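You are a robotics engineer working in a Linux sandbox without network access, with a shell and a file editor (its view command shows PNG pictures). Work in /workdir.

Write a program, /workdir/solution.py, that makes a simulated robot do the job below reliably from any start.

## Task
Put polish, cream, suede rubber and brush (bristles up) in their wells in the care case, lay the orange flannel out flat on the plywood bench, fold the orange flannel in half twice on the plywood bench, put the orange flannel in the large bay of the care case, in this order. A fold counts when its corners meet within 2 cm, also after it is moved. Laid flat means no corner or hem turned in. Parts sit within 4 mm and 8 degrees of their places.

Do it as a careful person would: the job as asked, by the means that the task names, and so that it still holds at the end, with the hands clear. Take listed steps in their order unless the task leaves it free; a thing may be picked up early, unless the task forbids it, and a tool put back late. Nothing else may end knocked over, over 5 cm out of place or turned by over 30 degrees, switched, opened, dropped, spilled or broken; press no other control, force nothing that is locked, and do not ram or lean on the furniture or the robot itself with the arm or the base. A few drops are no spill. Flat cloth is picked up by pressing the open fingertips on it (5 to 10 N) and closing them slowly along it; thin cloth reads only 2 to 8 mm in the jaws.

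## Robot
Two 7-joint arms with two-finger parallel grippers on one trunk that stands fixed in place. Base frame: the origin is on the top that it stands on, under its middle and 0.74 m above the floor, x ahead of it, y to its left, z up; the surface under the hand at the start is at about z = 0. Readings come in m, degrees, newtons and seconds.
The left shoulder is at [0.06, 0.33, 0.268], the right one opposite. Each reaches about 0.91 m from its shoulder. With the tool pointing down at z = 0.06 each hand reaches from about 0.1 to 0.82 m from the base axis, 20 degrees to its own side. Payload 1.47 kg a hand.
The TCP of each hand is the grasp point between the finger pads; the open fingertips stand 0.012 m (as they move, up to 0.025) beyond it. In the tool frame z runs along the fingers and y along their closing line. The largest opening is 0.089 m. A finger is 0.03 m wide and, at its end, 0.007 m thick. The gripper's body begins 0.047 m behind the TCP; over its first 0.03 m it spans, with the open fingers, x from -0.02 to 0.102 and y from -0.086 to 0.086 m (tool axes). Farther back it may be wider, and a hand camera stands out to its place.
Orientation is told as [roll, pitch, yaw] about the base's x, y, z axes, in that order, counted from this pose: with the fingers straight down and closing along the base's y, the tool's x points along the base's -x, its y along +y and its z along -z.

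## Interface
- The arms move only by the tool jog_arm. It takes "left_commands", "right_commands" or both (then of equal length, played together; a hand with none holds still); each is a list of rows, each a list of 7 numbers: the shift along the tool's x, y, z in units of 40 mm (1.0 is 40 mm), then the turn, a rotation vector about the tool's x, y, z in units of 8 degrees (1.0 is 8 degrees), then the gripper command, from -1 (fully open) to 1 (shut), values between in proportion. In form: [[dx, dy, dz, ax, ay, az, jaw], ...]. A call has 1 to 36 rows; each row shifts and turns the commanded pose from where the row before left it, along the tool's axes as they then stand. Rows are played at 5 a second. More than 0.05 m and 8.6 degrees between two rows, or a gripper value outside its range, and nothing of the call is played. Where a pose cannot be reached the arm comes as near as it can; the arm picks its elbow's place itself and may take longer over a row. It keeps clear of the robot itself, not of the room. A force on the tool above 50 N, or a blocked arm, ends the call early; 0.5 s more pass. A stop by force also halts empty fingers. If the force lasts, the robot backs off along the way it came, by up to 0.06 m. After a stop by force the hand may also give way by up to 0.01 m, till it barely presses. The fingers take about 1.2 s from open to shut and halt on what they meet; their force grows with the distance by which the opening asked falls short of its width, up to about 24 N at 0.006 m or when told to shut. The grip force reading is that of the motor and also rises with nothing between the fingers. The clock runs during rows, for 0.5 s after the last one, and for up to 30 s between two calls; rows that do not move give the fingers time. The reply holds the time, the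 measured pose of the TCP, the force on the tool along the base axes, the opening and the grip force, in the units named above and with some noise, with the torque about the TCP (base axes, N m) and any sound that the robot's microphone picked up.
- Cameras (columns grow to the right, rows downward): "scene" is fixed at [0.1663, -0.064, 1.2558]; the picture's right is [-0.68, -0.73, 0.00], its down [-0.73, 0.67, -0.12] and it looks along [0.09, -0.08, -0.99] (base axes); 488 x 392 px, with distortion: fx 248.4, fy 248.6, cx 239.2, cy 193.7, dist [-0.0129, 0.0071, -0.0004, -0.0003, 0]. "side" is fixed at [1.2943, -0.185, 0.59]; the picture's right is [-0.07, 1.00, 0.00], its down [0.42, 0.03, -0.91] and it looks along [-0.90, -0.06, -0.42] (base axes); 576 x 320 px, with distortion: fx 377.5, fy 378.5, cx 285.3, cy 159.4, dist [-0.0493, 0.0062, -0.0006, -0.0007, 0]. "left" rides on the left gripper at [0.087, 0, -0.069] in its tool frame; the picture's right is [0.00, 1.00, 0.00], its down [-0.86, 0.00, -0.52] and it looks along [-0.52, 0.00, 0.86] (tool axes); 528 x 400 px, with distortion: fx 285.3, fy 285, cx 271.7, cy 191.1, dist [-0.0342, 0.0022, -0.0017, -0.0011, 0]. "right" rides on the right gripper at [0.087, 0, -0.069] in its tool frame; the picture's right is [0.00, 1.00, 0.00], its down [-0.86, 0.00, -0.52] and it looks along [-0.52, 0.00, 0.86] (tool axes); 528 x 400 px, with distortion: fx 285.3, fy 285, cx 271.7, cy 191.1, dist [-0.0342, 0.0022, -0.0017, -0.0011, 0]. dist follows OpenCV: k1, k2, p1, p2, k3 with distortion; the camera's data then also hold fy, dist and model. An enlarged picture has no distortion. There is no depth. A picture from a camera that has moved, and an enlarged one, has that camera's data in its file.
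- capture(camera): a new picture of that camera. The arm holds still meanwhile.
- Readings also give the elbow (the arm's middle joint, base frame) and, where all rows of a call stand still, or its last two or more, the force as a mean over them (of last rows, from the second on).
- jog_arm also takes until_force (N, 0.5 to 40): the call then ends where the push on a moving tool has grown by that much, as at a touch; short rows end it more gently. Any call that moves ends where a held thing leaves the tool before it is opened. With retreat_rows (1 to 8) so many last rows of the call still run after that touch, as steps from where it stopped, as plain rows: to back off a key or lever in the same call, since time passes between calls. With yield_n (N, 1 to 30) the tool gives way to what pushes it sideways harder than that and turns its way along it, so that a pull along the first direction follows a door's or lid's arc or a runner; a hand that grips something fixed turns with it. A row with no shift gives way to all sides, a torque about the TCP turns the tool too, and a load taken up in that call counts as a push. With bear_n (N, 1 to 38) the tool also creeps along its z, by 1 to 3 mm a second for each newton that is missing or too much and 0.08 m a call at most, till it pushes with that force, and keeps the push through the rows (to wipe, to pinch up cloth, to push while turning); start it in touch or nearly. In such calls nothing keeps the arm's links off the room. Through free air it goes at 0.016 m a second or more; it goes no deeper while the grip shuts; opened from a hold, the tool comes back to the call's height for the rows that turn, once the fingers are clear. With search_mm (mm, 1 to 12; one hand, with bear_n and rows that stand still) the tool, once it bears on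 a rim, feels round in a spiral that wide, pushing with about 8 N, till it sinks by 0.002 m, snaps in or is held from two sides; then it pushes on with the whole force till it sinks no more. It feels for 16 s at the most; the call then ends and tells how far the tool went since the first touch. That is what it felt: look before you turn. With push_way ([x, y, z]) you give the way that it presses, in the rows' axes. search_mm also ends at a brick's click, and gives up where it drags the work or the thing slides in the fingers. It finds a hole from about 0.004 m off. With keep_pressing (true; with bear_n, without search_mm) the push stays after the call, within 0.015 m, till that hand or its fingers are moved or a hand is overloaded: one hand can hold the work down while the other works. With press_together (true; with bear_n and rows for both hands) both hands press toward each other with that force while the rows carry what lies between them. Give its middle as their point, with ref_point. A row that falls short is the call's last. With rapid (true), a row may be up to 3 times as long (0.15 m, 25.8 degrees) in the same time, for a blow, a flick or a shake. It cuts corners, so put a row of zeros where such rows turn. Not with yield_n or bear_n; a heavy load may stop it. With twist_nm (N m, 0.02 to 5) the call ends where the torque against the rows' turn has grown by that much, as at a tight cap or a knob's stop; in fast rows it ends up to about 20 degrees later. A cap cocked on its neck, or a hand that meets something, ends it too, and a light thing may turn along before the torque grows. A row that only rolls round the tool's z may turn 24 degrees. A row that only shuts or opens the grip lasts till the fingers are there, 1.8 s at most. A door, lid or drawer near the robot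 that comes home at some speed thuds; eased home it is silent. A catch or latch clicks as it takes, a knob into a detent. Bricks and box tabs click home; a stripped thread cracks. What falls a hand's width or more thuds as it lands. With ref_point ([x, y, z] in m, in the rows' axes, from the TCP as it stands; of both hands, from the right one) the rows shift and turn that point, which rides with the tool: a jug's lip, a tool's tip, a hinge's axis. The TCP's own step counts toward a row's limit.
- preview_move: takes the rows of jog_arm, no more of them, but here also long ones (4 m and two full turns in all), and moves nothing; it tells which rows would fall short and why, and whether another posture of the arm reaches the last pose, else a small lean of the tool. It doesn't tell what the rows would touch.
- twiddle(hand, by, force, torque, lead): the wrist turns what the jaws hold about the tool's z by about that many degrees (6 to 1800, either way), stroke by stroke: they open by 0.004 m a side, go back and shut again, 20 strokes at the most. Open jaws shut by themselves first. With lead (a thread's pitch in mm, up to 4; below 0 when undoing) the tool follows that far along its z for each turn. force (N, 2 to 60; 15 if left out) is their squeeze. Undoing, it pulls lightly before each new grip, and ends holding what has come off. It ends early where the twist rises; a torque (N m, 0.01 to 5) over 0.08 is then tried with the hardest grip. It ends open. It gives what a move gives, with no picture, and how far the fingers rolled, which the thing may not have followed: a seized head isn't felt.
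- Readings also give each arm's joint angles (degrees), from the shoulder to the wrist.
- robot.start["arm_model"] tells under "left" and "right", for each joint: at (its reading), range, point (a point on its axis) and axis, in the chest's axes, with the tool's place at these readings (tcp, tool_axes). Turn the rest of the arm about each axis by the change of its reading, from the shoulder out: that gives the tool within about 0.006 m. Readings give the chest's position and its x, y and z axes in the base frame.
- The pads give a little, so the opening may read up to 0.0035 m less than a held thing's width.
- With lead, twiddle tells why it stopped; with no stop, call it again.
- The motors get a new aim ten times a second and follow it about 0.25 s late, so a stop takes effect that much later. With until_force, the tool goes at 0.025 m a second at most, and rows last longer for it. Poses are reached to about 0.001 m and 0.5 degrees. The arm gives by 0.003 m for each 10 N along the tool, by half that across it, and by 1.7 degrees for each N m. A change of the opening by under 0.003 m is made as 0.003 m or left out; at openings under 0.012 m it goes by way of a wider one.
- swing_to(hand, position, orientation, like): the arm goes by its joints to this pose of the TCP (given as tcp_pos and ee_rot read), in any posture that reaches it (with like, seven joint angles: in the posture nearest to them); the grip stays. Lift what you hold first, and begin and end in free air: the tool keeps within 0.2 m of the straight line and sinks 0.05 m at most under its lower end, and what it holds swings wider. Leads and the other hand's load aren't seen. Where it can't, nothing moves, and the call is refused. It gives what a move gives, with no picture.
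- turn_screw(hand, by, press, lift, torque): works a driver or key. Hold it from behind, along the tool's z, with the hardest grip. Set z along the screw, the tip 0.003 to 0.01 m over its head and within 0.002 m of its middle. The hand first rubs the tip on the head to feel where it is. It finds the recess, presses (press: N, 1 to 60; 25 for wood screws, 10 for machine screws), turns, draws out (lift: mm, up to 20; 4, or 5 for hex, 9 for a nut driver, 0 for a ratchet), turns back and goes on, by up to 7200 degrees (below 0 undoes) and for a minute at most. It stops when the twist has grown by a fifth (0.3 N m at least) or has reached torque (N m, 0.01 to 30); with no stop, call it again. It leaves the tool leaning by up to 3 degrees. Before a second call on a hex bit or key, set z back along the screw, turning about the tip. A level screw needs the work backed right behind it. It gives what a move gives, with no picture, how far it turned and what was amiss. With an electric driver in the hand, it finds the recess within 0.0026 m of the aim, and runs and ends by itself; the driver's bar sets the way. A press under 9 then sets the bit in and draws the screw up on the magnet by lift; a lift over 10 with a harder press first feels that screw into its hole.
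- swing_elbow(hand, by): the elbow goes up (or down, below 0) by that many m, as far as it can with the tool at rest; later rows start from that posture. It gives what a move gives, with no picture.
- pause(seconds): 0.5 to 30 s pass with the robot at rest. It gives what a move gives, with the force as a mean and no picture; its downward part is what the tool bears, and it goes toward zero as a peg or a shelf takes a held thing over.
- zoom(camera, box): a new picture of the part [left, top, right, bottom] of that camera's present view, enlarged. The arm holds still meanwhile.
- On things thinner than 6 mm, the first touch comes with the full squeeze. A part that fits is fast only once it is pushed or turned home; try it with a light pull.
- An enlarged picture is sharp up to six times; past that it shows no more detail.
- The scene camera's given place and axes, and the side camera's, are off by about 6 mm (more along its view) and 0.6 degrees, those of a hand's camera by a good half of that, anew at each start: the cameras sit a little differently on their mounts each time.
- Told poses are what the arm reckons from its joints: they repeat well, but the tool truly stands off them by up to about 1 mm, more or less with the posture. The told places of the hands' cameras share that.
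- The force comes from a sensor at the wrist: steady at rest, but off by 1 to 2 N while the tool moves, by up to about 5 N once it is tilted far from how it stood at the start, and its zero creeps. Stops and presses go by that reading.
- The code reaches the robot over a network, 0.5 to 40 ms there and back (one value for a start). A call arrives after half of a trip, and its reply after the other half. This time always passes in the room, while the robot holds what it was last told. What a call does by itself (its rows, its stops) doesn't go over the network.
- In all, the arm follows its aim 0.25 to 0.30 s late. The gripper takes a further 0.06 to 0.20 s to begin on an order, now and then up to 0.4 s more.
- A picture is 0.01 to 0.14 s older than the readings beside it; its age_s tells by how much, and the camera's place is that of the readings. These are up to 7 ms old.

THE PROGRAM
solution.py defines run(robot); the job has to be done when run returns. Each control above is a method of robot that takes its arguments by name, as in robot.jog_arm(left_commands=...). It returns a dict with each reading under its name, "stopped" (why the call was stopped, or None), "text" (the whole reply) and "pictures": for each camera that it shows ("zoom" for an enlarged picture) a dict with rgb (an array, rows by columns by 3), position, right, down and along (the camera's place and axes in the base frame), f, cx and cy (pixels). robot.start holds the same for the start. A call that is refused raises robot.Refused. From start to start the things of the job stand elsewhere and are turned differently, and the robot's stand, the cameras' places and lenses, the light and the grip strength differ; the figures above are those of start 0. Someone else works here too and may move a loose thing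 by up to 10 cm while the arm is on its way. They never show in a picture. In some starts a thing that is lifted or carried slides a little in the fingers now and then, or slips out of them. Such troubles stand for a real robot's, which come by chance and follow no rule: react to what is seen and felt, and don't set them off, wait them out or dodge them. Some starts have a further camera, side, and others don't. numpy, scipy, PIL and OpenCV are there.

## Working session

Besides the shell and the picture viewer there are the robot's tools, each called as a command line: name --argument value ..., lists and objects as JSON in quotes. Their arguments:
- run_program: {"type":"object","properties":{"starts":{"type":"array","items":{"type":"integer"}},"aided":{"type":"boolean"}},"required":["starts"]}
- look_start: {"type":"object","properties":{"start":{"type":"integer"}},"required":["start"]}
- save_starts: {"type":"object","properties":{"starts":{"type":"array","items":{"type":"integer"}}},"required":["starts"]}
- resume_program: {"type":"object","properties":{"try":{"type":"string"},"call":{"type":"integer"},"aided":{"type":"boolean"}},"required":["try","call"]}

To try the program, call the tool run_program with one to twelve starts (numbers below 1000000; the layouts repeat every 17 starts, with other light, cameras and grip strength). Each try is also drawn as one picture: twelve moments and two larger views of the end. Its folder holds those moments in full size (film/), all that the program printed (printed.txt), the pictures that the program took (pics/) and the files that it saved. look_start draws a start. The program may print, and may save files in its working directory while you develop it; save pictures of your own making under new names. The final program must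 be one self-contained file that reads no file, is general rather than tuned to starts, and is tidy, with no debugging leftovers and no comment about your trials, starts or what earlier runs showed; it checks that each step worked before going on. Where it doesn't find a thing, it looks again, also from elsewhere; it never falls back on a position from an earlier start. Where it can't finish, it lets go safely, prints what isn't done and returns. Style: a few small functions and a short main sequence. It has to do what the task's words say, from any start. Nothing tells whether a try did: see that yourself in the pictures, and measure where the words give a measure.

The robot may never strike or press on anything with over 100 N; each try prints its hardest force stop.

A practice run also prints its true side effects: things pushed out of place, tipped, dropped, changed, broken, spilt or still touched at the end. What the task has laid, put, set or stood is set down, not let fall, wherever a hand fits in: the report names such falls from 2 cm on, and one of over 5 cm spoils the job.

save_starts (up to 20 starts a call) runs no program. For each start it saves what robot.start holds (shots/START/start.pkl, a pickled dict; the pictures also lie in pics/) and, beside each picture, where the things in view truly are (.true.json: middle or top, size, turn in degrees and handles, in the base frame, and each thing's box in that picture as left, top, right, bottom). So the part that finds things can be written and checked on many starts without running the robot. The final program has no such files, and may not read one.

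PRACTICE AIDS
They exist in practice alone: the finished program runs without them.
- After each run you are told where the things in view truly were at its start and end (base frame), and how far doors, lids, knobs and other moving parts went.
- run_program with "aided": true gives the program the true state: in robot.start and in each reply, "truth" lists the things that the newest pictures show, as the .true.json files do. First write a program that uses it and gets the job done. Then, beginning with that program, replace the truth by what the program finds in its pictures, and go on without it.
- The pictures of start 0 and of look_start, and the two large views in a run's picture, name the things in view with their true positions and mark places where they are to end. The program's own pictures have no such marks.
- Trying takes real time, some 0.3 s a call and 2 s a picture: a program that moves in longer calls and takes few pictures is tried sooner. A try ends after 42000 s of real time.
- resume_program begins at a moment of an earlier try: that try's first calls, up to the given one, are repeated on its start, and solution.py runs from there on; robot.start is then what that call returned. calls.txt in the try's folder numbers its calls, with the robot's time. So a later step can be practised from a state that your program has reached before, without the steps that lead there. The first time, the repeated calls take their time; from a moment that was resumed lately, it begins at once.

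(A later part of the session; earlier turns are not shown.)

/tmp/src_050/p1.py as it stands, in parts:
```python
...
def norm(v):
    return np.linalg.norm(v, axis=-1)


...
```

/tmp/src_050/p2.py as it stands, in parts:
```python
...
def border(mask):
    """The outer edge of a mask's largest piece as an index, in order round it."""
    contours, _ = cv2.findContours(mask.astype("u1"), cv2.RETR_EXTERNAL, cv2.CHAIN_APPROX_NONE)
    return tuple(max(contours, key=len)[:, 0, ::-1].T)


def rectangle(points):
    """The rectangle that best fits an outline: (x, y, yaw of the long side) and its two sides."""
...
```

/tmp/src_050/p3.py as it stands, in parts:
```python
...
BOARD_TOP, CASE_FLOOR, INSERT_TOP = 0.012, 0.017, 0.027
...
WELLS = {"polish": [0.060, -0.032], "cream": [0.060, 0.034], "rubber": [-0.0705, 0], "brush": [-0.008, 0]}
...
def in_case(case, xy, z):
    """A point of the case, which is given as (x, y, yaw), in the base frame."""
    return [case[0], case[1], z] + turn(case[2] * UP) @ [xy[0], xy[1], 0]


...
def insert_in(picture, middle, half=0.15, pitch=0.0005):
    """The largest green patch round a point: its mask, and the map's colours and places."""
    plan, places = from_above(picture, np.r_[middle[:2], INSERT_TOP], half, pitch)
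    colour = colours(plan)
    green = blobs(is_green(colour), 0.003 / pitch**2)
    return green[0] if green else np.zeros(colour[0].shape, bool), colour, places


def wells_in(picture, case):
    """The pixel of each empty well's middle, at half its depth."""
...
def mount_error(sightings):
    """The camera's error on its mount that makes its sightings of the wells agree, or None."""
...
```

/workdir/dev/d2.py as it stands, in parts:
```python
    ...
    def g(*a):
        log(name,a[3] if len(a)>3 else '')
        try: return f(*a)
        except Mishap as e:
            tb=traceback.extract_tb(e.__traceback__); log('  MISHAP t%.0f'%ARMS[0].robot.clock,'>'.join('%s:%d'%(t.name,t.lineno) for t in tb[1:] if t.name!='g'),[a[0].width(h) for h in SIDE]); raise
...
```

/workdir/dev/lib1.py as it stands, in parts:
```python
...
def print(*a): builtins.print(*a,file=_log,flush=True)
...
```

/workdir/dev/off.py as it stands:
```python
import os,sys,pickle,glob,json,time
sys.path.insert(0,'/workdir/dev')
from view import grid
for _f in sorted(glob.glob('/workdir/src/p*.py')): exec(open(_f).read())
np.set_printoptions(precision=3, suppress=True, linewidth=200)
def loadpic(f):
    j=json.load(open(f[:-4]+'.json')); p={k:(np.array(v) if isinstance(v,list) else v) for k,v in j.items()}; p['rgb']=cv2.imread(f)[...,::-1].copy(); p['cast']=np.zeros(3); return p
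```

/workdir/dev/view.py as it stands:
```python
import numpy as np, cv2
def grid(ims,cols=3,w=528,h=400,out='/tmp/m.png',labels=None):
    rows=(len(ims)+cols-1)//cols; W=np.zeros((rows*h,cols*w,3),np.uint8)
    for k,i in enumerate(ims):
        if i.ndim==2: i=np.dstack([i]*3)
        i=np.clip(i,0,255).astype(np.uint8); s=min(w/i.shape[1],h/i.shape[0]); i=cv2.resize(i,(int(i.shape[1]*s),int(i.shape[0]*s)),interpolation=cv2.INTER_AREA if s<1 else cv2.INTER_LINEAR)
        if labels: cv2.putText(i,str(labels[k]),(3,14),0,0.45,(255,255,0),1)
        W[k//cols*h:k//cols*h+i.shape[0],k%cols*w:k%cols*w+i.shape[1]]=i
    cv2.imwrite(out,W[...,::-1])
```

View /tmp/m.png

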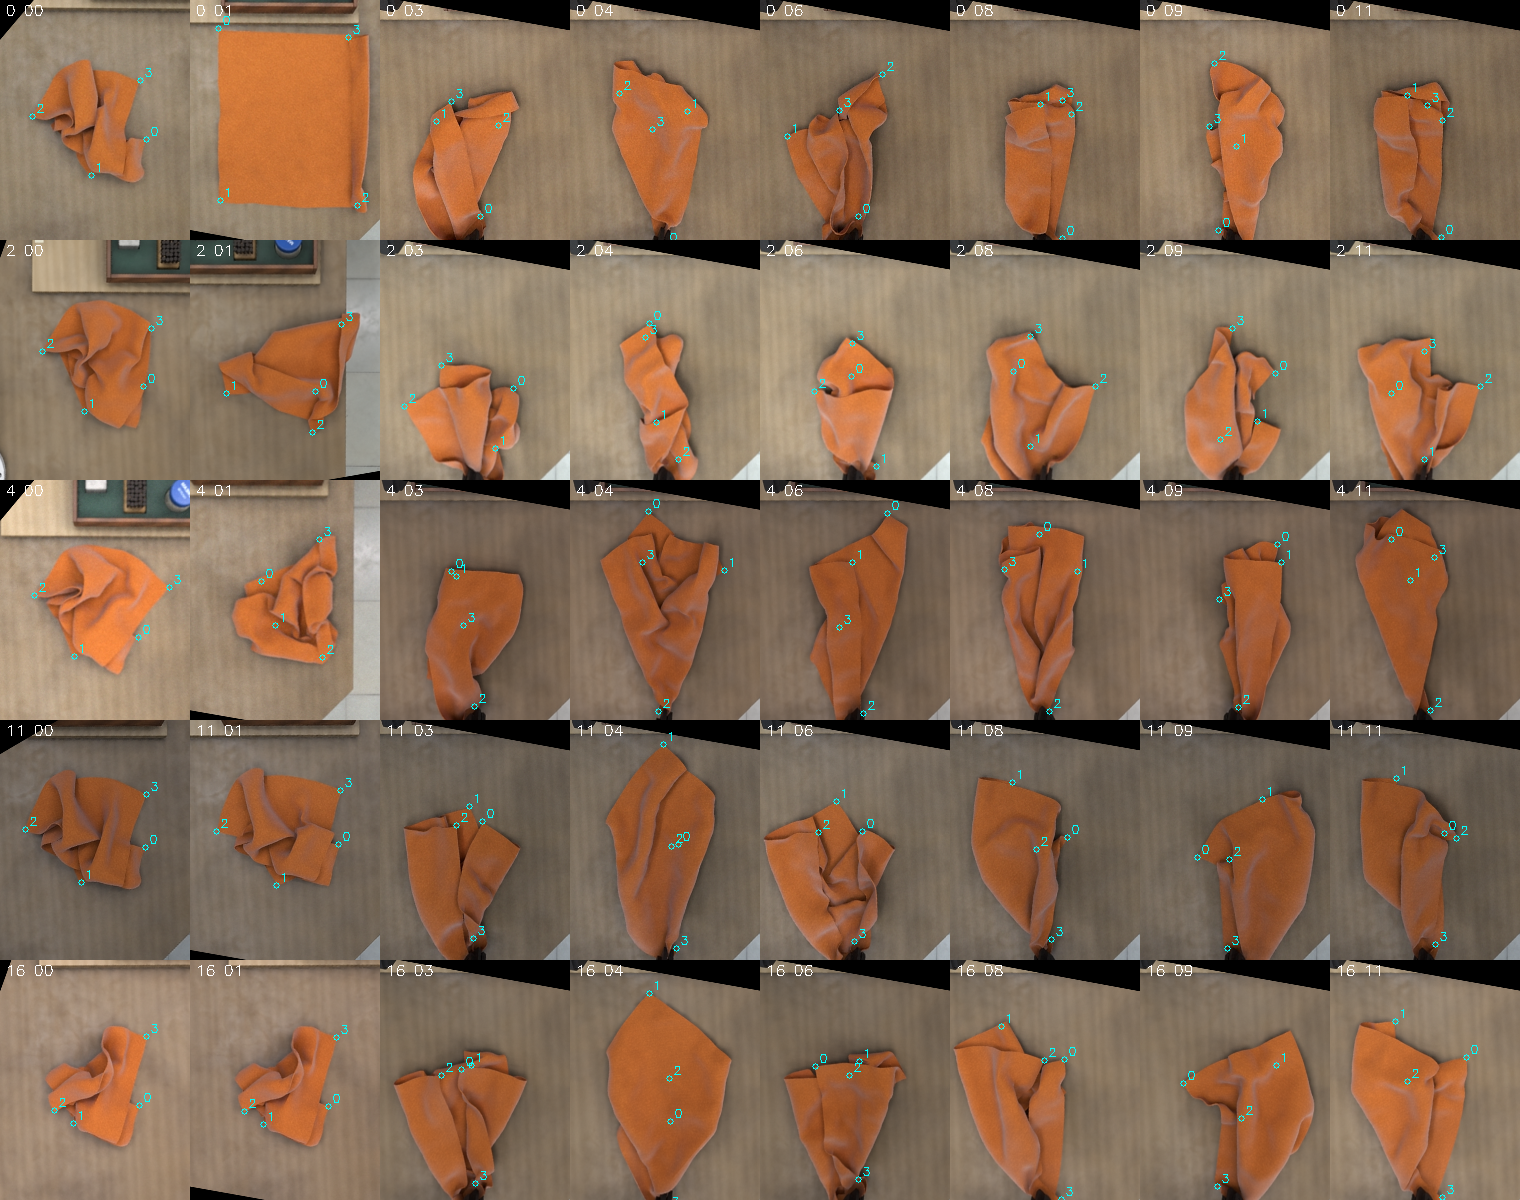

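```bash
cd /workdir; sed -n 125,282p src/p3.py; cat src/p4.py
```

```text
def part_mask(name, picture):
    """Pixels of the polish's and the cream's lid, the rubber's lit faces or the brush's bristles."""
    rg, gb, light = colours(picture)
    light = light - np.median(light)
    millimetre = picture["f"] * 0.001 / picture["position"][2]
    if name == "polish":
        return smoothed((rg - 2 * gb > 0.13) & (rg > 0.15), millimetre, 2 * millimetre)
    if name == "cream":
        return smoothed((rg + gb < -0.3) & (gb < -0.15), millimetre, millimetre)
    if name == "rubber":
        return smoothed((np.abs(rg) < 0.08) & (np.abs(gb) < 0.045) & (light > -0.1), millimetre, 5 * millimetre)
    detail = np.abs(light - cv2.GaussianBlur(light, (0, 0), max(1.8, millimetre)))
    rough = smoothed(cv2.GaussianBlur(detail, (0, 0), 1.5 * millimetre) > 0.022, 12 * millimetre, 0)
    dark = light + 1.3 * np.maximum(0, rg + gb - 0.12) < -0.12
    grey = (np.abs(rg - 0.06) < 0.17) & (np.abs(gb - 0.04) < 0.15)
    bristles = smoothed(rough & dark & grey, 3 * millimetre, 6 * millimetre)
    core = smoothed(ndimage.binary_fill_holes(bristles), 6 * millimetre, 13 * millimetre)
    return bristles & (ndimage.distance_transform_edt(~core) < 4.5 * millimetre) & core.any()


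def outlines(name, picture):
    """(pixel hull, rough place) of each patch in the picture that may be this part."""
    found, length = [], SIZES[name].max()
    patches = blobs(part_mask(name, picture), 40)
    hulls = [cv2.convexHull(np.argwhere(patch)[:, ::-1].astype("f4"))[:, 0] for patch in patches]
    for own in hulls:
        pixel = (on_plane(picture, own.mean(0), 0.03) - picture["position"]) @ picture["along"] / picture["f"]
        hull = np.concatenate([other for other in hulls if other is own or name in LIDS
                               and norm(other[:, None] - own).max() * pixel < 1.2 * length])
        centre, size, _ = cv2.minAreaRect(hull)
        inside = (hull > 1).all() and (hull < np.array(picture["rgb"].shape[1::-1]) - 2).all()
        if inside and 0.6 * length < max(size) * pixel < 1.5 * length and 0.007 < min(size) * pixel < 2 * SIZES[name][1]:
            found.append((hull, on_plane(picture, centre, 0.03)))
    return found


def model_points(name, middle, frame, camera):
    """Points that the part's patch surely covers, and points that it surely lies within."""
    if name in BLOCKS:
        offset, size = BLOCKS[name]
        points = middle + (offset + CORNERS * size) @ frame.T
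        return points[np.argsort(points[:, 2])[4 * (name == "rubber"):]], points
    radius, least, most = LIDS[name]
    top, spokes = middle + frame[:, 2] * SIZES[name][2] / 2, RING @ frame.T
    rim = top + radius * spokes
    facing = spokes @ (camera - top) > radius
    seen = np.r_[rim[facing | ((camera - top) @ frame[:, 2] > 0)], rim[facing] - least * frame[:, 2]]
    return (seen if len(seen) else rim), np.r_[rim, rim - most * frame[:, 2]]


def outline_misfit(name, middle, frame, sightings):
    """How far (mm), in each direction of each picture, the patch's edge is from the model's."""
    misfits = []
    for picture, hull in sightings:
        least, most = [(project(picture, points) @ COMPASS.T).max(0)
                       for points in model_points(name, middle, frame, picture["position"])]
        pixel = (middle - picture["position"]) @ picture["along"] / picture["f"]
        edge = (hull @ COMPASS.T).max(0) - ROUNDING * (name in BLOCKS) / pixel
        off = 1000 * pixel * (edge - 0.9 * np.clip(edge, least, np.maximum(least, most)) - 0.1 * least)
        misfits.append(off - 0.7 * np.clip(np.median(off), -1, 1))
    return np.concatenate(misfits)


def fit_pose(name, middle, frame, sightings, free=slice(6)):
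    """Refines a pose over the chosen ones of x, y, yaw, z, roll and pitch: (middle, frame, mean misfit)."""
    def moved(values):
        change = np.zeros(6)
        change[free] = values
        return middle + change[[0, 1, 3]] / 1000, turn(change[[4, 5, 2]]) @ frame

    def misfit(values):
        middle, frame = moved(values)
        rolled = frame[2, 1] * frame[2, 2] * (name == "brush")  # the bristles do not show a slight roll
        return np.r_[outline_misfit(name, middle, frame, sightings), 0.002 * values, [20 * rolled] * 5]

    fit = least_squares(misfit, np.zeros(6)[free], loss="soft_l1", f_scale=0.4, max_nfev=25, ftol=1e-3)
    return (*moved(fit.x), np.abs(fit.fun).mean())


def tilt(axis):
    return np.degrees(np.arccos(np.clip(axis[2], -1, 1)))


def doubt(name, middle, frame, sightings):
    """Counts against a pose: upside down, or on its side with the wrong colour where its base should be."""
    if name == "rubber" or tilt(frame[:, 2]) < 50:
        return 0
    base = middle - 0.009 * frame[:, 2] + 0.013 * UP
    yellow = np.array([ndimage.map_coordinates(colours(picture, 2)[1], project(picture, base[None]).T[::-1], order=0)
                       for picture, _ in sightings])
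    return (tilt(frame[:, 2]) > 115) + np.mean(yellow < 0.27 if name == "brush" else yellow > 0.09)


def fit_part(name, near, sightings, case):
    """The part's best pose in any stance, set level on the surface under it where that fits as well."""
    yaws = range(0, 360, 60) if name == "cream" else range(0, 180, 60)
    frames = [turn(yaw * UP) @ turn(stance) for stance in STANCES[name]
              for yaw in (yaws if name in BLOCKS or any(stance) else [0])]
    fits = [fit_pose(name, near, frame, sightings) for frame in frames]
    middle, frame, misfit = min(fits, key=lambda fit: fit[2] + doubt(name, *fit[:2], sightings))
    standing = np.argmax(np.abs(frame[2]))
    if name in LIDS and standing < 2:
        return middle, frame, misfit
    axis = frame[:, standing] * np.sign(frame[2, standing])
    level = turn(unit(np.cross(axis, UP)) * tilt(axis)) @ frame
    inside = (np.abs(((middle - in_case(case, [0, -0.1], 0)) @ turn(case[2] * UP))[:2]) < [0.105, 0.175]).all()
    heights = np.array([CASE_FLOOR, INSERT_TOP] if inside else [0, BOARD_TOP]) + SIZES[name][standing] / 2
    height = heights[np.argmin(np.abs(heights - middle[2]))]
    flat = fit_pose(name, np.r_[middle[:2], height], level, sightings, slice(3))
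    close = tilt(axis) < 6 and abs(height - middle[2]) < 0.004
    return flat if close or flat[2] < misfit + (0.25 if name == "polish" else 0.1) else (middle, frame, misfit)


def outline_near(name, picture, place, within):
    found = [(norm((rough - place)[:2]), i, hull, rough) for i, (hull, rough) in enumerate(outlines(name, picture))]
    return min(found)[2:] if found and min(found)[0] < within else None


def measure_part(arms, name, place, case):
    """The part's middle and axes from three close views; None if it is not near that place."""
    for _ in range(2):
        sightings, misses = [], 0
        for picture in views(arms, place, 0.2, 0.105):
            found = outline_near(name, picture, place, 0.11)
            misses += not found
            if found:
                sightings.append((picture, found[0]))
                rough = found[1]
            if len(sightings) == 3 or misses == 2 + len(sightings):
                break
        if len(sightings) < 2:
            return None
        middle, frame, misfit = fit_part(name, rough, sightings, case)
        if misfit < 1.6 and 0 < middle[2] < 0.08:
            return middle, frame
        place = rough
    return None


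def find_part(arms, name, parts, case):
    """Measures a part where it was last seen, or else looks for it all over the bench."""
    guess = parts[name][0] if name in parts else None
    found, tried = None if guess is None else measure_part(arms, name, guess, case), []
    spots = SEARCH_SPOTS[np.argsort(norm(SEARCH_SPOTS - ([0.2, -0.1, 0] if guess is None else guess)))]
    others = [middle for other, (middle, _) in parts.items() if other != name]
    for spot in np.r_[spots, spots[:4]]:
        for picture in itertools.islice(views(arms, spot, 0.3), int(found is None)):
            for _, place in outlines(name, picture):
                free = norm(POST_BALLS[:, :2] - place[:2]).min() > 0.075
                if not found and free and norm(place - spot) < 0.25 and sum(norm(place - old) < 0.03 for old in tried) < 2:
                    tried.append(place)
                    found = measure_part(arms, name, place, case)
                    found = found if found and all(norm(found[0] - other) > 0.025 for other in others) else None
    if not found:
        raise Unfinished(f"the {name} was not found")
    return found


# ---------------------------------------------------------------- packing the parts

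GRIP_HEIGHTS = {"polish": 0.0155, "cream": 0.024, "rubber": 0.0135, "brush": 0.0085}  # of the fingertips
CARRY_HEIGHT = 0.066  # of a carried part's underside
BOARD = [-0.055, -0.1, 0.34, 0.38, BOARD_TOP]  # blocks in the case's frame: middle, size, top
CASE_BLOCKS = [BOARD, [0, 0, 0.2, 0.14, INSERT_TOP], [0, -0.1, 0.21, 0.35, CASE_FLOOR],
               *([x, -0.1, 0.007, 0.35, 0.042] for x in (-0.1015, 0.1015)),
               *([0, y, 0.21, 0.007, 0.042] for y in (-0.2715, -0.0725, 0.0715))]


def solids(case, parts):
    """(middle, axes, size, is round) of all that a finger must not hit."""
    blocks = [(in_case(case, (x, y), 0), turn(case[2] * UP), np.array([long, wide, 2 * top]), False)
              for x, y, long, wide, top in CASE_BLOCKS]
    return blocks + [(middle, frame, SIZES[name], name in LIDS) for name, (middle, frame) in parts.items()]


def clearance(p, things):
    """The least distance of the fingers and the gripper's body from these solids and the bench."""
    end, half = tip_length(p[6]), p[6] / 2
    fingers = [[x, side * (half + thick), end - back] for x in np.linspace(-0.015, 0.015, 5) for side in (-1, 1)
               for thick, back in ((0, 0), (0.007, 0), (0.007, 0.008), (0.015, 0.01), (0.016, 0.02), (0.02, 0.035))]
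    body = list(itertools.product((-0.02, 0.04, 0.1), (-0.02, 0.02), [-0.047])) + [(0, -.07, -.04), (0, .07, -.04)]
    points = p[:3] + np.r_[fingers, body] @ axes(p).T
    least = points[:, 2].min()
    for middle, frame, size, is_round in things:
        local = np.abs((points - middle) @ frame)
        if is_round:
            local[:, :2] = np.c_[norm(local[:, :2]), np.zeros(len(local))]
        beyond = local - size / 2
        least = min(least, (norm(np.maximum(beyond, 0)) + np.minimum(beyond.max(1), 0)).min())
    return least


def closing_lines(name, frame):
    """(direction, width) of each nearly level line along which the jaws can shut on a part."""
    if name in BLOCKS:
        return [(line, size) for line, size in zip(frame.T, SIZES[name]) if size < 0.07 and abs(line[2]) < 0.6]
    lying = tilt(frame[:, 2]) > 50
    return [(line, SIZES[name][0]) for line in ([unit(np.cross(frame[:, 2], UP))] if lying else RING[:24:3] @ frame.T)]


def grips(name, middle, frame):
    """Yields (fingertips' middle, fingers' direction, closing line, width, direction to be turned up, cost)."""
    size = SIZES[name]
    tops = [top for top in ([frame[:, 2], -frame[:, 2]] if name == "rubber" else [frame[:, 2]]) if tilt(top) < 125]
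    for top, (line, width) in itertools.product(tops, closing_lines(name, frame)):
        sunk = min(0.003, 0.7 * size.min() - 0.02)
        if tilt(top) <= 50:
            shifts, rolls = ((0, -0.03, 0.03), (0, -18, 18)) if name == "brush" else ([0], [0])
            for lean, shift, roll in itertools.product((0, -14, 14, -26, 26), shifts, rolls):
                along, rolled = turn(line * lean) @ -top, turn(frame[:, 0] * roll)  # the jaws roll it as they shut
                edge = np.cross(line, along)
                higher = 0.01 * edge * np.sign(edge @ top) * abs(lean / 26) ** 0.5 + 0.0002 * abs(roll) * top
                tip = middle + rolled @ (top * (GRIP_HEIGHTS[name] - size[2] / 2) + higher + shift * frame[:, 0])
                cost = 0.0004 * abs(lean) + 0.2 * abs(shift) + 0.001 * abs(roll)
                yield tip, rolled @ along, rolled @ line, width, rolled @ top, cost
            continue
        down = -unit(UP - line[2] * line)
        if abs(line @ top) < 0.5:  # turned upright between the jaws, or nearly
            for lean, short in ((38, 0), (45, 0), (52, 0), (45, 0.35), (55, 0.35), (62, 0.35)):
                along = turn(line * np.sign(line @ np.cross(top, UP)) * lean) @ -top
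                yield middle + sunk * along, along, line, width, unit(top + short * UP), 0.01 * short
        elif name == "brush":  # tipped so far that it settles on its back
            yield middle + sunk * down, down, line, width, unit(top - down), 0
        for lean in (0, -25, 25):  # only moved to where there is more room
            along = turn(line * lean) @ down
            yield middle + sunk * along, along, line, width, UP, 0.1 + 0.0004 * abs(lean)


def reaches(hand, tcp, tool, jaw, things):
    """Yields (merit, pose) for each winding of the wrist that has room for this place of the tool."""
    p = pose_of(tcp, tool, jaw)
    free = clearance(p, things)
    for yaw in wrist_yaws(hand, p[3], 360) if free > -0.006 else []:
        p = np.r_[p[:3], yaw, p[4:]]
        margin = min(room({**PARK, hand: q}) for q in (p, lifted(drawn_back(p, 0.07))))
        if margin > 0:
            yield min(margin, 0.025) + 5 * min(free, 0.004) + 10 * min(free, 0), p


def half_height(name, frame):
    upward = np.abs(frame[2]) * SIZES[name] / 2
    return upward.sum() if name in BLOCKS else norm(upward[:2]) + upward[2]


def carry_way(grip, release):
    """The poses of a low carry: straight up, across, and straight down to just above the place."""
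    height = max(max(grip[2], release[2]) + 0.03, release[2] - CASE_FLOOR + CARRY_HEIGHT)
    return [np.r_[p[:2], height, p[3:6], 0] for p in (grip, release)] + [with_jaw(shifted(release, 0.015 * UP), 0)]


def carry_plans(name, part, targets, things):
    """(hand, pose at the grip, pose at the release, width) of ways to bring a part to a target, the best first."""
    middle, frame = part
    options = [(merit - cost, hand, p, width, up) for tip, along, line, width, up, cost in grips(name, *part)
               for across, hand in itertools.product((line, -line), SIDE) for merit, p in reaches(
                   hand, tip - along * tip_length(width), np.c_[np.cross(across, along), across, along],
                   width + 0.016, things)]
    plans = []
    for merit, hand, p, width, up in sorted(options, key=lambda option: -option[0])[:60]:
        level, ends = turn(unit(np.cross(up, UP)) * tilt(up)), []
        for floor, yaw in targets:
            carry = turn((yaw - bearing(level @ frame[:, 0])) * UP) @ level
            tcp = floor + UP * half_height(name, carry @ frame) + carry @ (p[:3] - middle)
            only_moved = up is UP  # then a quarter turn gives the next grip a new chance
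            ends += [(more - 0.00004 * abs(abs(q[3] - p[3]) - 90 * only_moved), q)
                     for more, q in reaches(hand, tcp, carry @ axes(p), width + 0.005, things)]
        plans += [(merit + more, hand, p, q, width) for more, q in sorted(ends, key=lambda end: -end[0])[:1]]
        if len(plans) == 20:
            break
    return [plan[1:] for plan in sorted(plans, key=lambda plan: -plan[0])]


def approach(arms, name, plans):
    """Takes a hand up to the part for the first plan that the robot can follow through. Returns that plan."""
    for hand, grip, release, width in plans:
        way = {hand: [grip, *carry_way(grip, release), release, drawn_back(release, 0.04)]}
        if way_room(way) > 0 and arms.travel({hand: with_jaw(drawn_back(grip, 0.07), OPEN)}) and arms.can_go(way):
            return hand, grip, release, width
    raise Unfinished(f"no hand has room to move the {name}")


def back_off(arms, hand, jaw):
    """Opens the jaws to this width and draws the hand back along its fingers."""
    arms.move({hand: with_jaw(arms.at[hand], jaw)}, rest=1)
    arms.move({hand: drawn_back(arms.at[hand], 0.04)}, step=0.015)


def still_there(picture, name, part):
    found = outline_near(name, picture, part[0], 0.05)
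    return found and np.abs(outline_misfit(name, *part, [(picture, found[0])])).mean() < 2.5


def pick(arms, hand, grip, width):
    """Goes down round a part and grips it. Backs off if the way is blocked or the width is wrong."""
    arms.move({hand: drawn_back(grip, 0.035)}, step=0.015, rest=2)
    if arms.move({hand: grip}, step=0.01, until_force=6) or norm((arms.at[hand] - grip)[:3]) < 0.003:
        arms.move({hand: with_jaw(arms.at[hand], 0)}, rest=2)
        if abs(arms.width(hand) - width) < 0.007:
            return True
    back_off(arms, hand, max(grip[6], arms.width(hand) + 0.008))
    return False


def lower(arms, hand, release, case=None):
    """Carries the gripped part low to its place and lowers it till it stands; into a well if the case is given."""
    *across, above = carry_way(arms.at[hand], release)
    if not arms.move({hand: across}, step=0.025) or case is not None and not case_still_at(arms.picture(hand), case):
        return False
    if arms.move({hand: above}, step=0.01, until_force=5):
        arms.move({hand: with_jaw(shifted(release, -0.003 * UP), 0)}, step=0.003, until_force=4)
    if case is not None and 0.0055 < arms.at[hand][2] - release[2] < 0.014:
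        arms.feel(hand, 6, 4)
    return arms.at[hand][2] - release[2] < 0.0055


def set_down(arms, hand, grip, release, case):
    """Sets the gripped part down at its place, or else back where it was. Returns the pose at which it let go."""
    if not lower(arms, hand, release, case) and arms.width(hand) > 0.01:
        lower(arms, hand, grip)
        arms.move({hand: shifted(arms.at[hand], -0.1 * UP)}, until_force=3)
    let_go = arms.at[hand]
    back_off(arms, hand, max(arms.width(hand) + 0.006, release[6]))
    return let_go


def is_seated(name, part, case):
    middle, frame = part
    off = middle - in_case(case, WELLS[name], CASE_FLOOR + SIZES[name][2] / 2)
    askew = abs(wrap(bearing(frame[:, 0]) - case[2] - 90, 180)) if name in BLOCKS else 0
    return norm(off[:2]) < 0.0035 and abs(off[2]) < 0.004 and abs(frame[2, 2]) > 0.995 and askew < 6


def targets_for(name, frame, case):
    """(point of the floor, yaw) for a level part in its well, or for a tilted one in the large bay."""
    if abs(frame[2, 2]) > 0.995:
        yaws = (90, 270) if name in BLOCKS else range(0, 360, 15)
        return True, [(in_case(case, WELLS[name], CASE_FLOOR), case[2] + yaw) for yaw in yaws]
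    return False, [(in_case(case, np.add(BAY, [-0.01, 0.01]), CASE_FLOOR), yaw) for yaw in range(0, 360, 30)]


def pack(arms, name, parts, case):
    """Seats a part in its well, first standing it up in the large bay if need be. Returns the case's place."""
    doubted = None
    for _ in range(12):
        part = parts[name]
        if is_seated(name, part, case) or is_seated(name, part, case := find_case(arms, case)):
            return case
        to_well, targets = targets_for(name, part[1], case)
        things = solids(case, {other: place for other, place in parts.items() if other != name})
        hand, grip, release, width = approach(arms, name, carry_plans(name, part, targets, things))
        unmoved = doubted is not None and norm(doubted - part[0]) < 0.004
        if not (unmoved or still_there(arms.picture(hand), name, part)):
            doubted = part[0]
        elif pick(arms, hand, grip, width):
            let_go = set_down(arms, hand, grip, release, case if to_well else None)
            parts[name] = np.r_[fingertips(let_go)[:2], 0.03], part[1]
        parts[name] = find_part(arms, name, parts, case)
    raise Unfinished(f"the {name} is not in its well")


def pack_parts(arms):
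    """Finds the case and the parts and seats them in the task's order. Returns the case's place."""
    case = find_case(arms)
    for hand in SIDE:
        calibrate(arms, hand, case)
    parts = {}
    for name in WELLS:
        parts[name] = find_part(arms, name, parts, case)
    for name in WELLS:
        case = pack(arms, name, parts, case)
    return case
```

```bash
cd /workdir; python - <<'E'
exec(open('/workdir/dev/off.py').read())
case=np.array([0.392,-0.06,0]); ims=[]
F=sorted(glob.glob('runs/051_start14/pics/*zoom.png'))
for f in F[:8]:
    p=loadpic(f); g,c,pl=insert_in(p,case)
    print(f[-12:],list(wells_in(p,case)),np.median(c[:2,g],1) if g.any() else None,[np.median(c[:,norm(pl-in_case(case,xy,INSERT_TOP))<0.008],1).round(2).tolist() for xy in list(WELLS.values())[:2]])
    if len(ims)<3 and f!=F[0]: ims.append(p['rgb'])
F=sorted(glob.glob('runs/051_start5/fail*.pkl'))
for f in F[2:5]:
    n,p,place=pickle.load(open(f,'rb')); ims.append(p['rgb']); print(place)
grid(ims,3,400,300)
E
```

```text
006_zoom.png ['polish', 'cream', 'brush'] [-0.176  0.153] [[0.33000001311302185, 0.23000000417232513, 4.690000057220459], [0.3199999928474426, 0.2199999988079071, 4.420000076293945]]
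008_zoom.png ['polish', 'cream', 'rubber', 'brush'] [-0.179  0.155] [[0.33000001311302185, 0.23000000417232513, 4.650000095367432], [0.3400000035762787, 0.23999999463558197, 4.409999847412109]]
010_zoom.png ['polish', 'cream', 'rubber', 'brush'] [-0.176  0.157] [[0.3199999928474426, 0.2199999988079071, 4.650000095367432], [0.3100000023841858, 0.2199999988079071, 4.300000190734863]]
015_zoom.png ['polish', 'cream', 'rubber', 'brush'] [-0.174  0.156] [[0.3100000023841858, 0.20999999344348907, 4.710000038146973], [0.3199999928474426, 0.2199999988079071, 4.420000076293945]]
017_zoom.png ['polish', 'cream', 'rubber', 'brush'] [-0.175  0.159] [[0.3400000035762787, 0.25, 4.449999809265137], [0.33000001311302185, 0.23000000417232513, 4.28000020980835]]
019_zoom.png ['polish', 'cream', 'rubber', 'brush'] [-0.175  0.159] [[0.3199999928474426, 0.2199999988079071, 4.659999847412109], [0.33000001311302185, 0.2199999988079071, 4.429999828338623]]
022_zoom.png ['polish', 'cream', 'rubber', 'brush'] [-0.175  0.156] [[0.3199999928474426, 0.2199999988079071, 4.739999771118164], [0.3100000023841858, 0.20999999344348907, 4.429999828338623]]
026_zoom.png ['cream', 'rubber', 'brush'] [-0.177  0.157] [[0.3100000023841858, 0.20999999344348907, 4.610000133514404], [0.3100000023841858, 0.20999999344348907, 4.389999866485596]]
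[ 0.407 -0.187  0.03 ]
[ 0.407 -0.187  0.03 ]
[ 0.396 -0.182  0.03 ]
```

View /tmp/m.png

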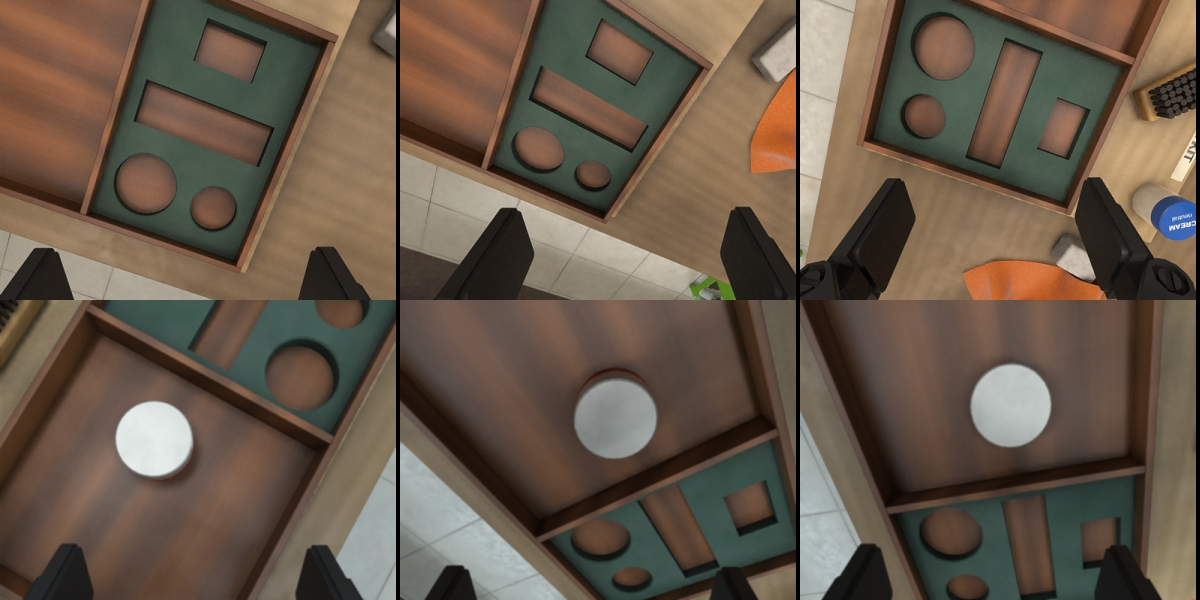

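```bash
cd /workdir; awk '$0 ~ /./' runs/051_start5/calls.txt | sed -n '1p;118,140p' | cut -c1-210; python - <<'E'
exec(open('/workdir/dev/off.py').read())
case=np.array([0.392,-0.06,0])
F=sorted(glob.glob('runs/051_start14/pics/*zoom.png'))
print([f[-12:-9] for f in F])
import scipy.optimize as so
def ls(*a,**k):
    r=so.least_squares(*a,**k); print('   max',np.abs(r.fun).max().round(1),'x',r.x*[1e3,1e3,1e3,1,1,1]); return r
least_squares=ls
for i in range(1,len(F)-2):
  if F[i][-12:-9] in('006','015','017','026','029','008','038'):
    for cast in (0,1):
        S=[]
        for f in F[i:i+3]:
            p=loadpic(f); p['cast']=np.array([0.085,0.075,0])*cast; S.append((p,wells_in(p,case)))
        print(F[i][-12:],cast,[len(w) for _,w in S]); mount_error(S)
E
```

```text
1 4.1 s swing_to
118 155.1 s preview_move
119 155.9 s jog_arm
120 155.9 s preview_move
121 155.9 s capture
122 157.5 s jog_arm
123 159.5 s jog_arm
124 161.2 s jog_arm
125 163.9 s jog_arm
126 165.9 s jog_arm
127 167.0 s jog_arm
128 170.7 s swing_to
129 174.5 s swing_to
130 174.6 s preview_move
131 175.3 s jog_arm
132 175.4 s zoom
133 176.2 s jog_arm
134 177.5 s swing_to
135 177.6 s zoom
136 179.1 s swing_to
137 179.1 s capture
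138 180.3 s swing_to
139 180.4 s preview_move
140 181.1 s jog_arm
['006', '008', '010', '015', '017', '019', '022', '026', '029', '031', '034', '038', '041', '043']
008_zoom.png 0 [4, 4, 4]
   max 2.6 x [ 4.371  1.694  7.94  -0.009  0.327  0.396]
008_zoom.png 1 [4, 4, 4]
   max 2.7 x [ 4.401  1.697  8.205 -0.003  0.302  0.416]
015_zoom.png 0 [4, 4, 4]
   max 2.4 x [ 5.03   1.812  7.059 -0.077  0.249  0.097]
015_zoom.png 1 [4, 4, 4]
   max 2.5 x [ 5.019  1.801  7.408 -0.071  0.247  0.095]
017_zoom.png 0 [4, 4, 4]
   max 2.6 x [ 4.906  1.474  7.685 -0.058  0.289  0.081]
017_zoom.png 1 [4, 4, 4]
   max 2.7 x [ 4.887  1.464  8.048 -0.046  0.283  0.086]
026_zoom.png 0 [3, 4, 4]
   max 1.7 x [ 5.245  2.269  5.001 -0.061  0.264  0.116]
026_zoom.png 1 [4, 4, 4]
   max 1.8 x [ 5.118  2.345  5.355 -0.035  0.289  0.11 ]
029_zoom.png 0 [4, 4, 4]
   max 1.8 x [ 5.44   1.883  4.898 -0.061  0.31   0.086]
029_zoom.png 1 [4, 4, 4]
   max 1.9 x [ 5.605  1.88   5.258 -0.046  0.27   0.06 ]
038_zoom.png 0 [3, 4, 4]
   max 2.4 x [ 5.052  1.752  7.157 -0.049  0.251  0.022]
038_zoom.png 1 [3, 4, 4]
   max 2.4 x [ 4.944  1.826  7.188 -0.038  0.271  0.03 ]
```

```bash
cd /workdir; python - <<'E'
exec(open('/workdir/dev/off.py').read())
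F=sorted(glob.glob('runs/051_start14/pics/*zoom.png'))
p=loadpic(F[0]); g,_,pl=insert_in(p,np.array([0.392,-0.06,0])); case,size=rectangle(pl[border(g)]); print(case,size)
print([len(wells_in(loadpic(f),case)) for f in F])
E
sed -n '158,176p' runs/051_start5/calls.txt | tr '\n' ';'; python - <<'E'
exec(open('/workdir/dev/off.py').read())
F=sorted(glob.glob('runs/051_start5/film/*'));print(F[:14])
P=sorted(glob.glob('runs/051_start5/pics/*.png')); print([f.split('/')[-1] for f in P][38:60])
E
```

```text
[ 0.398 -0.067  0.059] [0.187 0.141]
[3, 4, 4, 4, 0, 0, 4, 3, 0, 0, 4, 3, 0, 0]
158 207.2 s jog_arm;159 207.7 s jog_arm;160 210.9 s jog_arm;161 213.9 s jog_arm;162 215.7 s jog_arm;163 217.7 s jog_arm;164 219.7 s jog_arm;165 220.9 s jog_arm;166 222.0 s jog_arm;167 225.4 s swing_to;168 225.4 s preview_move;169 226.7 s jog_arm;170 226.8 s zoom;171 227.6 s jog_arm;172 233.8 s swing_to;173 233.8 s preview_move;174 234.6 s jog_arm;175 234.6 s zoom;176 235.4 s jog_arm;['runs/051_start5/film/00_0s.png', 'runs/051_start5/film/01_23s.png', 'runs/051_start5/film/02_42s.png', 'runs/051_start5/film/03_66s.png', 'runs/051_start5/film/04_83s.png', 'runs/051_start5/film/05_107s.png', 'runs/051_start5/film/06_127s.png', 'runs/051_start5/film/07_164s.png', 'runs/051_start5/film/08_199s.png', 'runs/051_start5/film/09_253s.png', 'runs/051_start5/film/10_298s.png', 'runs/051_start5/film/11_351s.png']
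['161_zoom.png', '163_right.png', '167_zoom.png', '173_zoom.png', '176_zoom.png', '178_zoom.png', '182_right.png', '200_zoom.png', '205_zoom.png', '209_zoom.png', '211_zoom.png', '216_zoom.png', '220_zoom.png', '222_zoom.png', '226_zoom.png', '229_zoom.png', '231_right.png', '234_right.png', '238_zoom.png', '241_zoom.png', '243_right.png', '245_right.png']
```

```bash
cd /workdir; grep -E 'POSTURE|SHORT|STOP' runs/051_start*/log.txt | cut -c6-260 | grep -v 'held thing' | head -20; python - <<'E'
import pickle,numpy as np
for n in ('03','04','06','08'):
    p,t,m=pickle.load(open(f'/workdir/runs/051_start1/top_{n}k.pkl','rb')); print(n,np.round(p['position'],2),np.round(p['along'],2),np.round(p['down'],2))
E
awk '$2>365 && $2<386' runs/051_start1/calls.txt | tr '\n' ';'
```

```text
051_start1/log.txt:  POSTURE right [ 0.38 -0.05  0.19] [ 49.   3.   0. 119. -16.  72. 136.] [31.7, 3.3, 17.3, 118.7, -17.4, 72.1, 136.3]
051_start1/log.txt:  SHORT t 377.9 left [  0.38     0.0404   0.4148 225.      -0.      -0.       0.    ] [ -0.0023   0.0683  -0.0803 -15.8591  -3.147    0.307    0.    ] [23.9, -19.2, 7.8, 118.9, 5.5, 78.8, 59.4] [-12.1, 20.4, -19.6] 
051_start1/log.txt:  SHORT t 380.2 left [  0.38     0.3404   0.0368 225.       0.      -0.       0.    ] [ -0.0023  -0.2317   0.2977 -15.8591  -3.147    0.307    0.    ] [23.9, -19.2, 7.8, 118.9, 5.5, 78.8, 59.4] [-11.9, 20.4, -19.6] 
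051_start1/log.txt:  SHORT t 395.1 left [ 0.38    0.0404  0.4148 45.     -0.     -0.      0.    ] [-0.0007 -0.013   0.0086 -1.8602  3.027  -0.4531  0.    ] [37.8, -2.9, 6.8, 87.5, -2.1, 97.2, -92.5] [0.2, -0.8, -0.2] 
051_start13/log.txt:  POSTURE left [ 0.18 -0.08  0.14] [ 73.  -0.   0. 134.   0.  47. 148.] [52.1, -0.4, 21.3, 133.8, 0.1, 46.6, 147.8]
051_start13/log.txt:  POSTURE left [ 0.29 -0.06  0.15] [ 61.   1.   0. 129.  -6.  47.  65.] [39.4, 1.1, 21.3, 129.3, -6.5, 47.5, 65.1]
051_start15/log.txt:  POSTURE right [0.18 0.07 0.14] [ 74.  -2.   0. 136.  -0.  46. -10.] [52.3, -2.2, 21.7, 135.8, 1.1, 46.4, -10.6]
051_start2/log.txt:  POSTURE right [0.23 0.09 0.15] [ 65.   2.   0. 127.   6.  51. -99.] [48.7, 2.6, 16.9, 127.0, 5.2, 51.1, -97.4]
051_start2/log.txt:  SHORT t 341.7 left [  0.3374   0.2577   0.3487 270.       5.7108  20.2612   0.    ] [ -0.0794  -0.0884  -0.1835  10.2203  -3.9544 -14.7662   0.    ] [44.1, -35.9, -6.4, 158.2, -1.8, 62.9, 140.2] [-13.9, 2.2, 3.6] 
051_start2/log.txt:  SHORT t 341.7 right [   0.3269    0.1491    0.3505 -270.        7.5067   -4.2506    0.    ] [ 0.011  -0.0374 -0.1854 65.8085 -6.0572 11.6034  0.    ] [57.7, 15.6, -2.8, 107.4, 8.7, 60.4, 74.7] [14.6, -2.4, -3.0] 
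051_start2/log.txt:  SHORT t 345.1 left [  0.4787   0.2543   0.0998 270.      -0.      -0.       0.    ] [-0.2206 -0.079   0.0721  8.9217  3.3422  6.4857  0.    ] [43.8, -35.5, -6.5, 156.5, -2.5, 66.0, 138.8] [-15.9, -4.8, 1.2] 
051_start2/log.txt:  SHORT t 345.1 right [   0.4776    0.1464    0.0999 -270.        2.9803   -2.6295    0.    ] [-0.1405 -0.0343  0.0698 64.3786 -2.3334 10.4185  0.    ] [57.9, 15.9, -2.9, 106.0, 8.5, 62.3, 76.4] [16.3, 4.8, -0.4] 
051_start2/log.txt:  SHORT t 353.3 left [  0.4987   0.2543   0.0328 270.      -0.      -0.       0.    ] [-0.0134 -0.0009 -0.0056 -2.0985 -0.1622 -1.6952  0.    ] [33.9, 15.3, -22.4, 138.2, 12.6, 26.5, 89.0] [-30.4, -9.4, 14.5] 
051_start2/log.txt:  SHORT t 353.3 right [   0.4987    0.1446    0.0328 -270.        0.       -0.        0.    ] [ 0.0103 -0.0018  0.0069 -2.9079 -0.8482  1.0443  0.    ] [56.4, 50.2, -14.6, 75.3, 13.5, 57.4, 132.2] [30.4, 9.3, -4.5] 
051_start2/log.txt:  SHORT t 357.5 left [  0.5173   0.2527   0.0978 267.9015  -0.1622  -1.6952   0.04  ] [ 0.0009 -0.0021 -0.0079 -1.3106  0.407  -0.924   0.    ] [34.4, 10.5, -24.4, 130.9, 6.0, 37.2, 92.4] [-36.9, -13.4, 6.2] 
051_start2/log.txt:  SHORT t 357.5 right [   0.541     0.1418    0.1094 -272.9079   -0.8482    1.0443    0.04  ] [-0.0044 -0.0045 -0.0067 -1.0189 -0.7249  0.8674  0.    ] [53.3, 50.6, -15.3, 63.7, 12.7, 69.8, 132.3] [36.6, 13.0, -5.2] 
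051_start4/log.txt:  POSTURE left [ 0.15 -0.05  0.14] [ 74.  -2.   0. 134.   4.  55.  56.] [57.3, -2.0, 16.8, 134.2, 5.3, 55.1, 54.9]
051_start4/log.txt:  SHORT t 333.7 left [  0.337    0.2704   0.3485 270.       4.9629  21.2522   0.    ] [ -0.0516  -0.0892  -0.1777  15.8518  -2.6436 -13.6418   0.    ] [-1.4, -35.0, 31.1, 152.5, 19.6, 67.9, 120.5] [-5.6, -1.1, -2.4] 
051_start4/log.txt:  SHORT t 333.7 right [   0.3271    0.1169    0.3499 -270.        3.1647   -1.9054    0.    ] [ 0.0564  0.0046 -0.1891 84.3945 -2.2007  2.5142  0.    ] [58.8, 19.6, -5.4, 103.1, 3.4, 57.0, 57.5] [6.0, 0.5, 1.7] 
051_start4/log.txt:  SHORT t 337.2 left [  0.4779   0.2674   0.0998 270.      -0.      -0.       0.    ] [-0.1931 -0.0764  0.0829 14.0345  3.1479  8.4972  0.    ] [-1.8, -35.8, 29.3, 151.1, 17.8, 71.3, 118.1] [-9.2, -3.3, -0.8] 
03 [ 0.48 -0.01  0.4 ] [-0.32  0.54 -0.78] [-0.39  0.67  0.63]
04 [ 0.48 -0.01  0.4 ] [-0.32  0.54 -0.78] [-0.39  0.67  0.63]
06 [ 0.48 -0.01  0.4 ] [-0.32  0.54 -0.78] [-0.39  0.67  0.63]
08 [ 0.35 -0.03  0.4 ] [ 0.05  0.28 -0.96] [-0.16 -0.94 -0.29]
285 368.7 s jog_arm;286 372.0 s swing_to;287 372.0 s zoom;288 372.1 s zoom;289 372.1 s zoom;290 372.1 s zoom;291 372.2 s zoom;292 376.4 s jog_arm;293 377.9 s pause;294 377.9 s zoom;295 378.7 s jog_arm;296 380.2 s pause;297 384.8 s swing_to;298 384.8 s zoom;299 384.9 s zoom;300 384.9 s zoom;301 385.0 s zoom;302 385.0 s zoom;
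```

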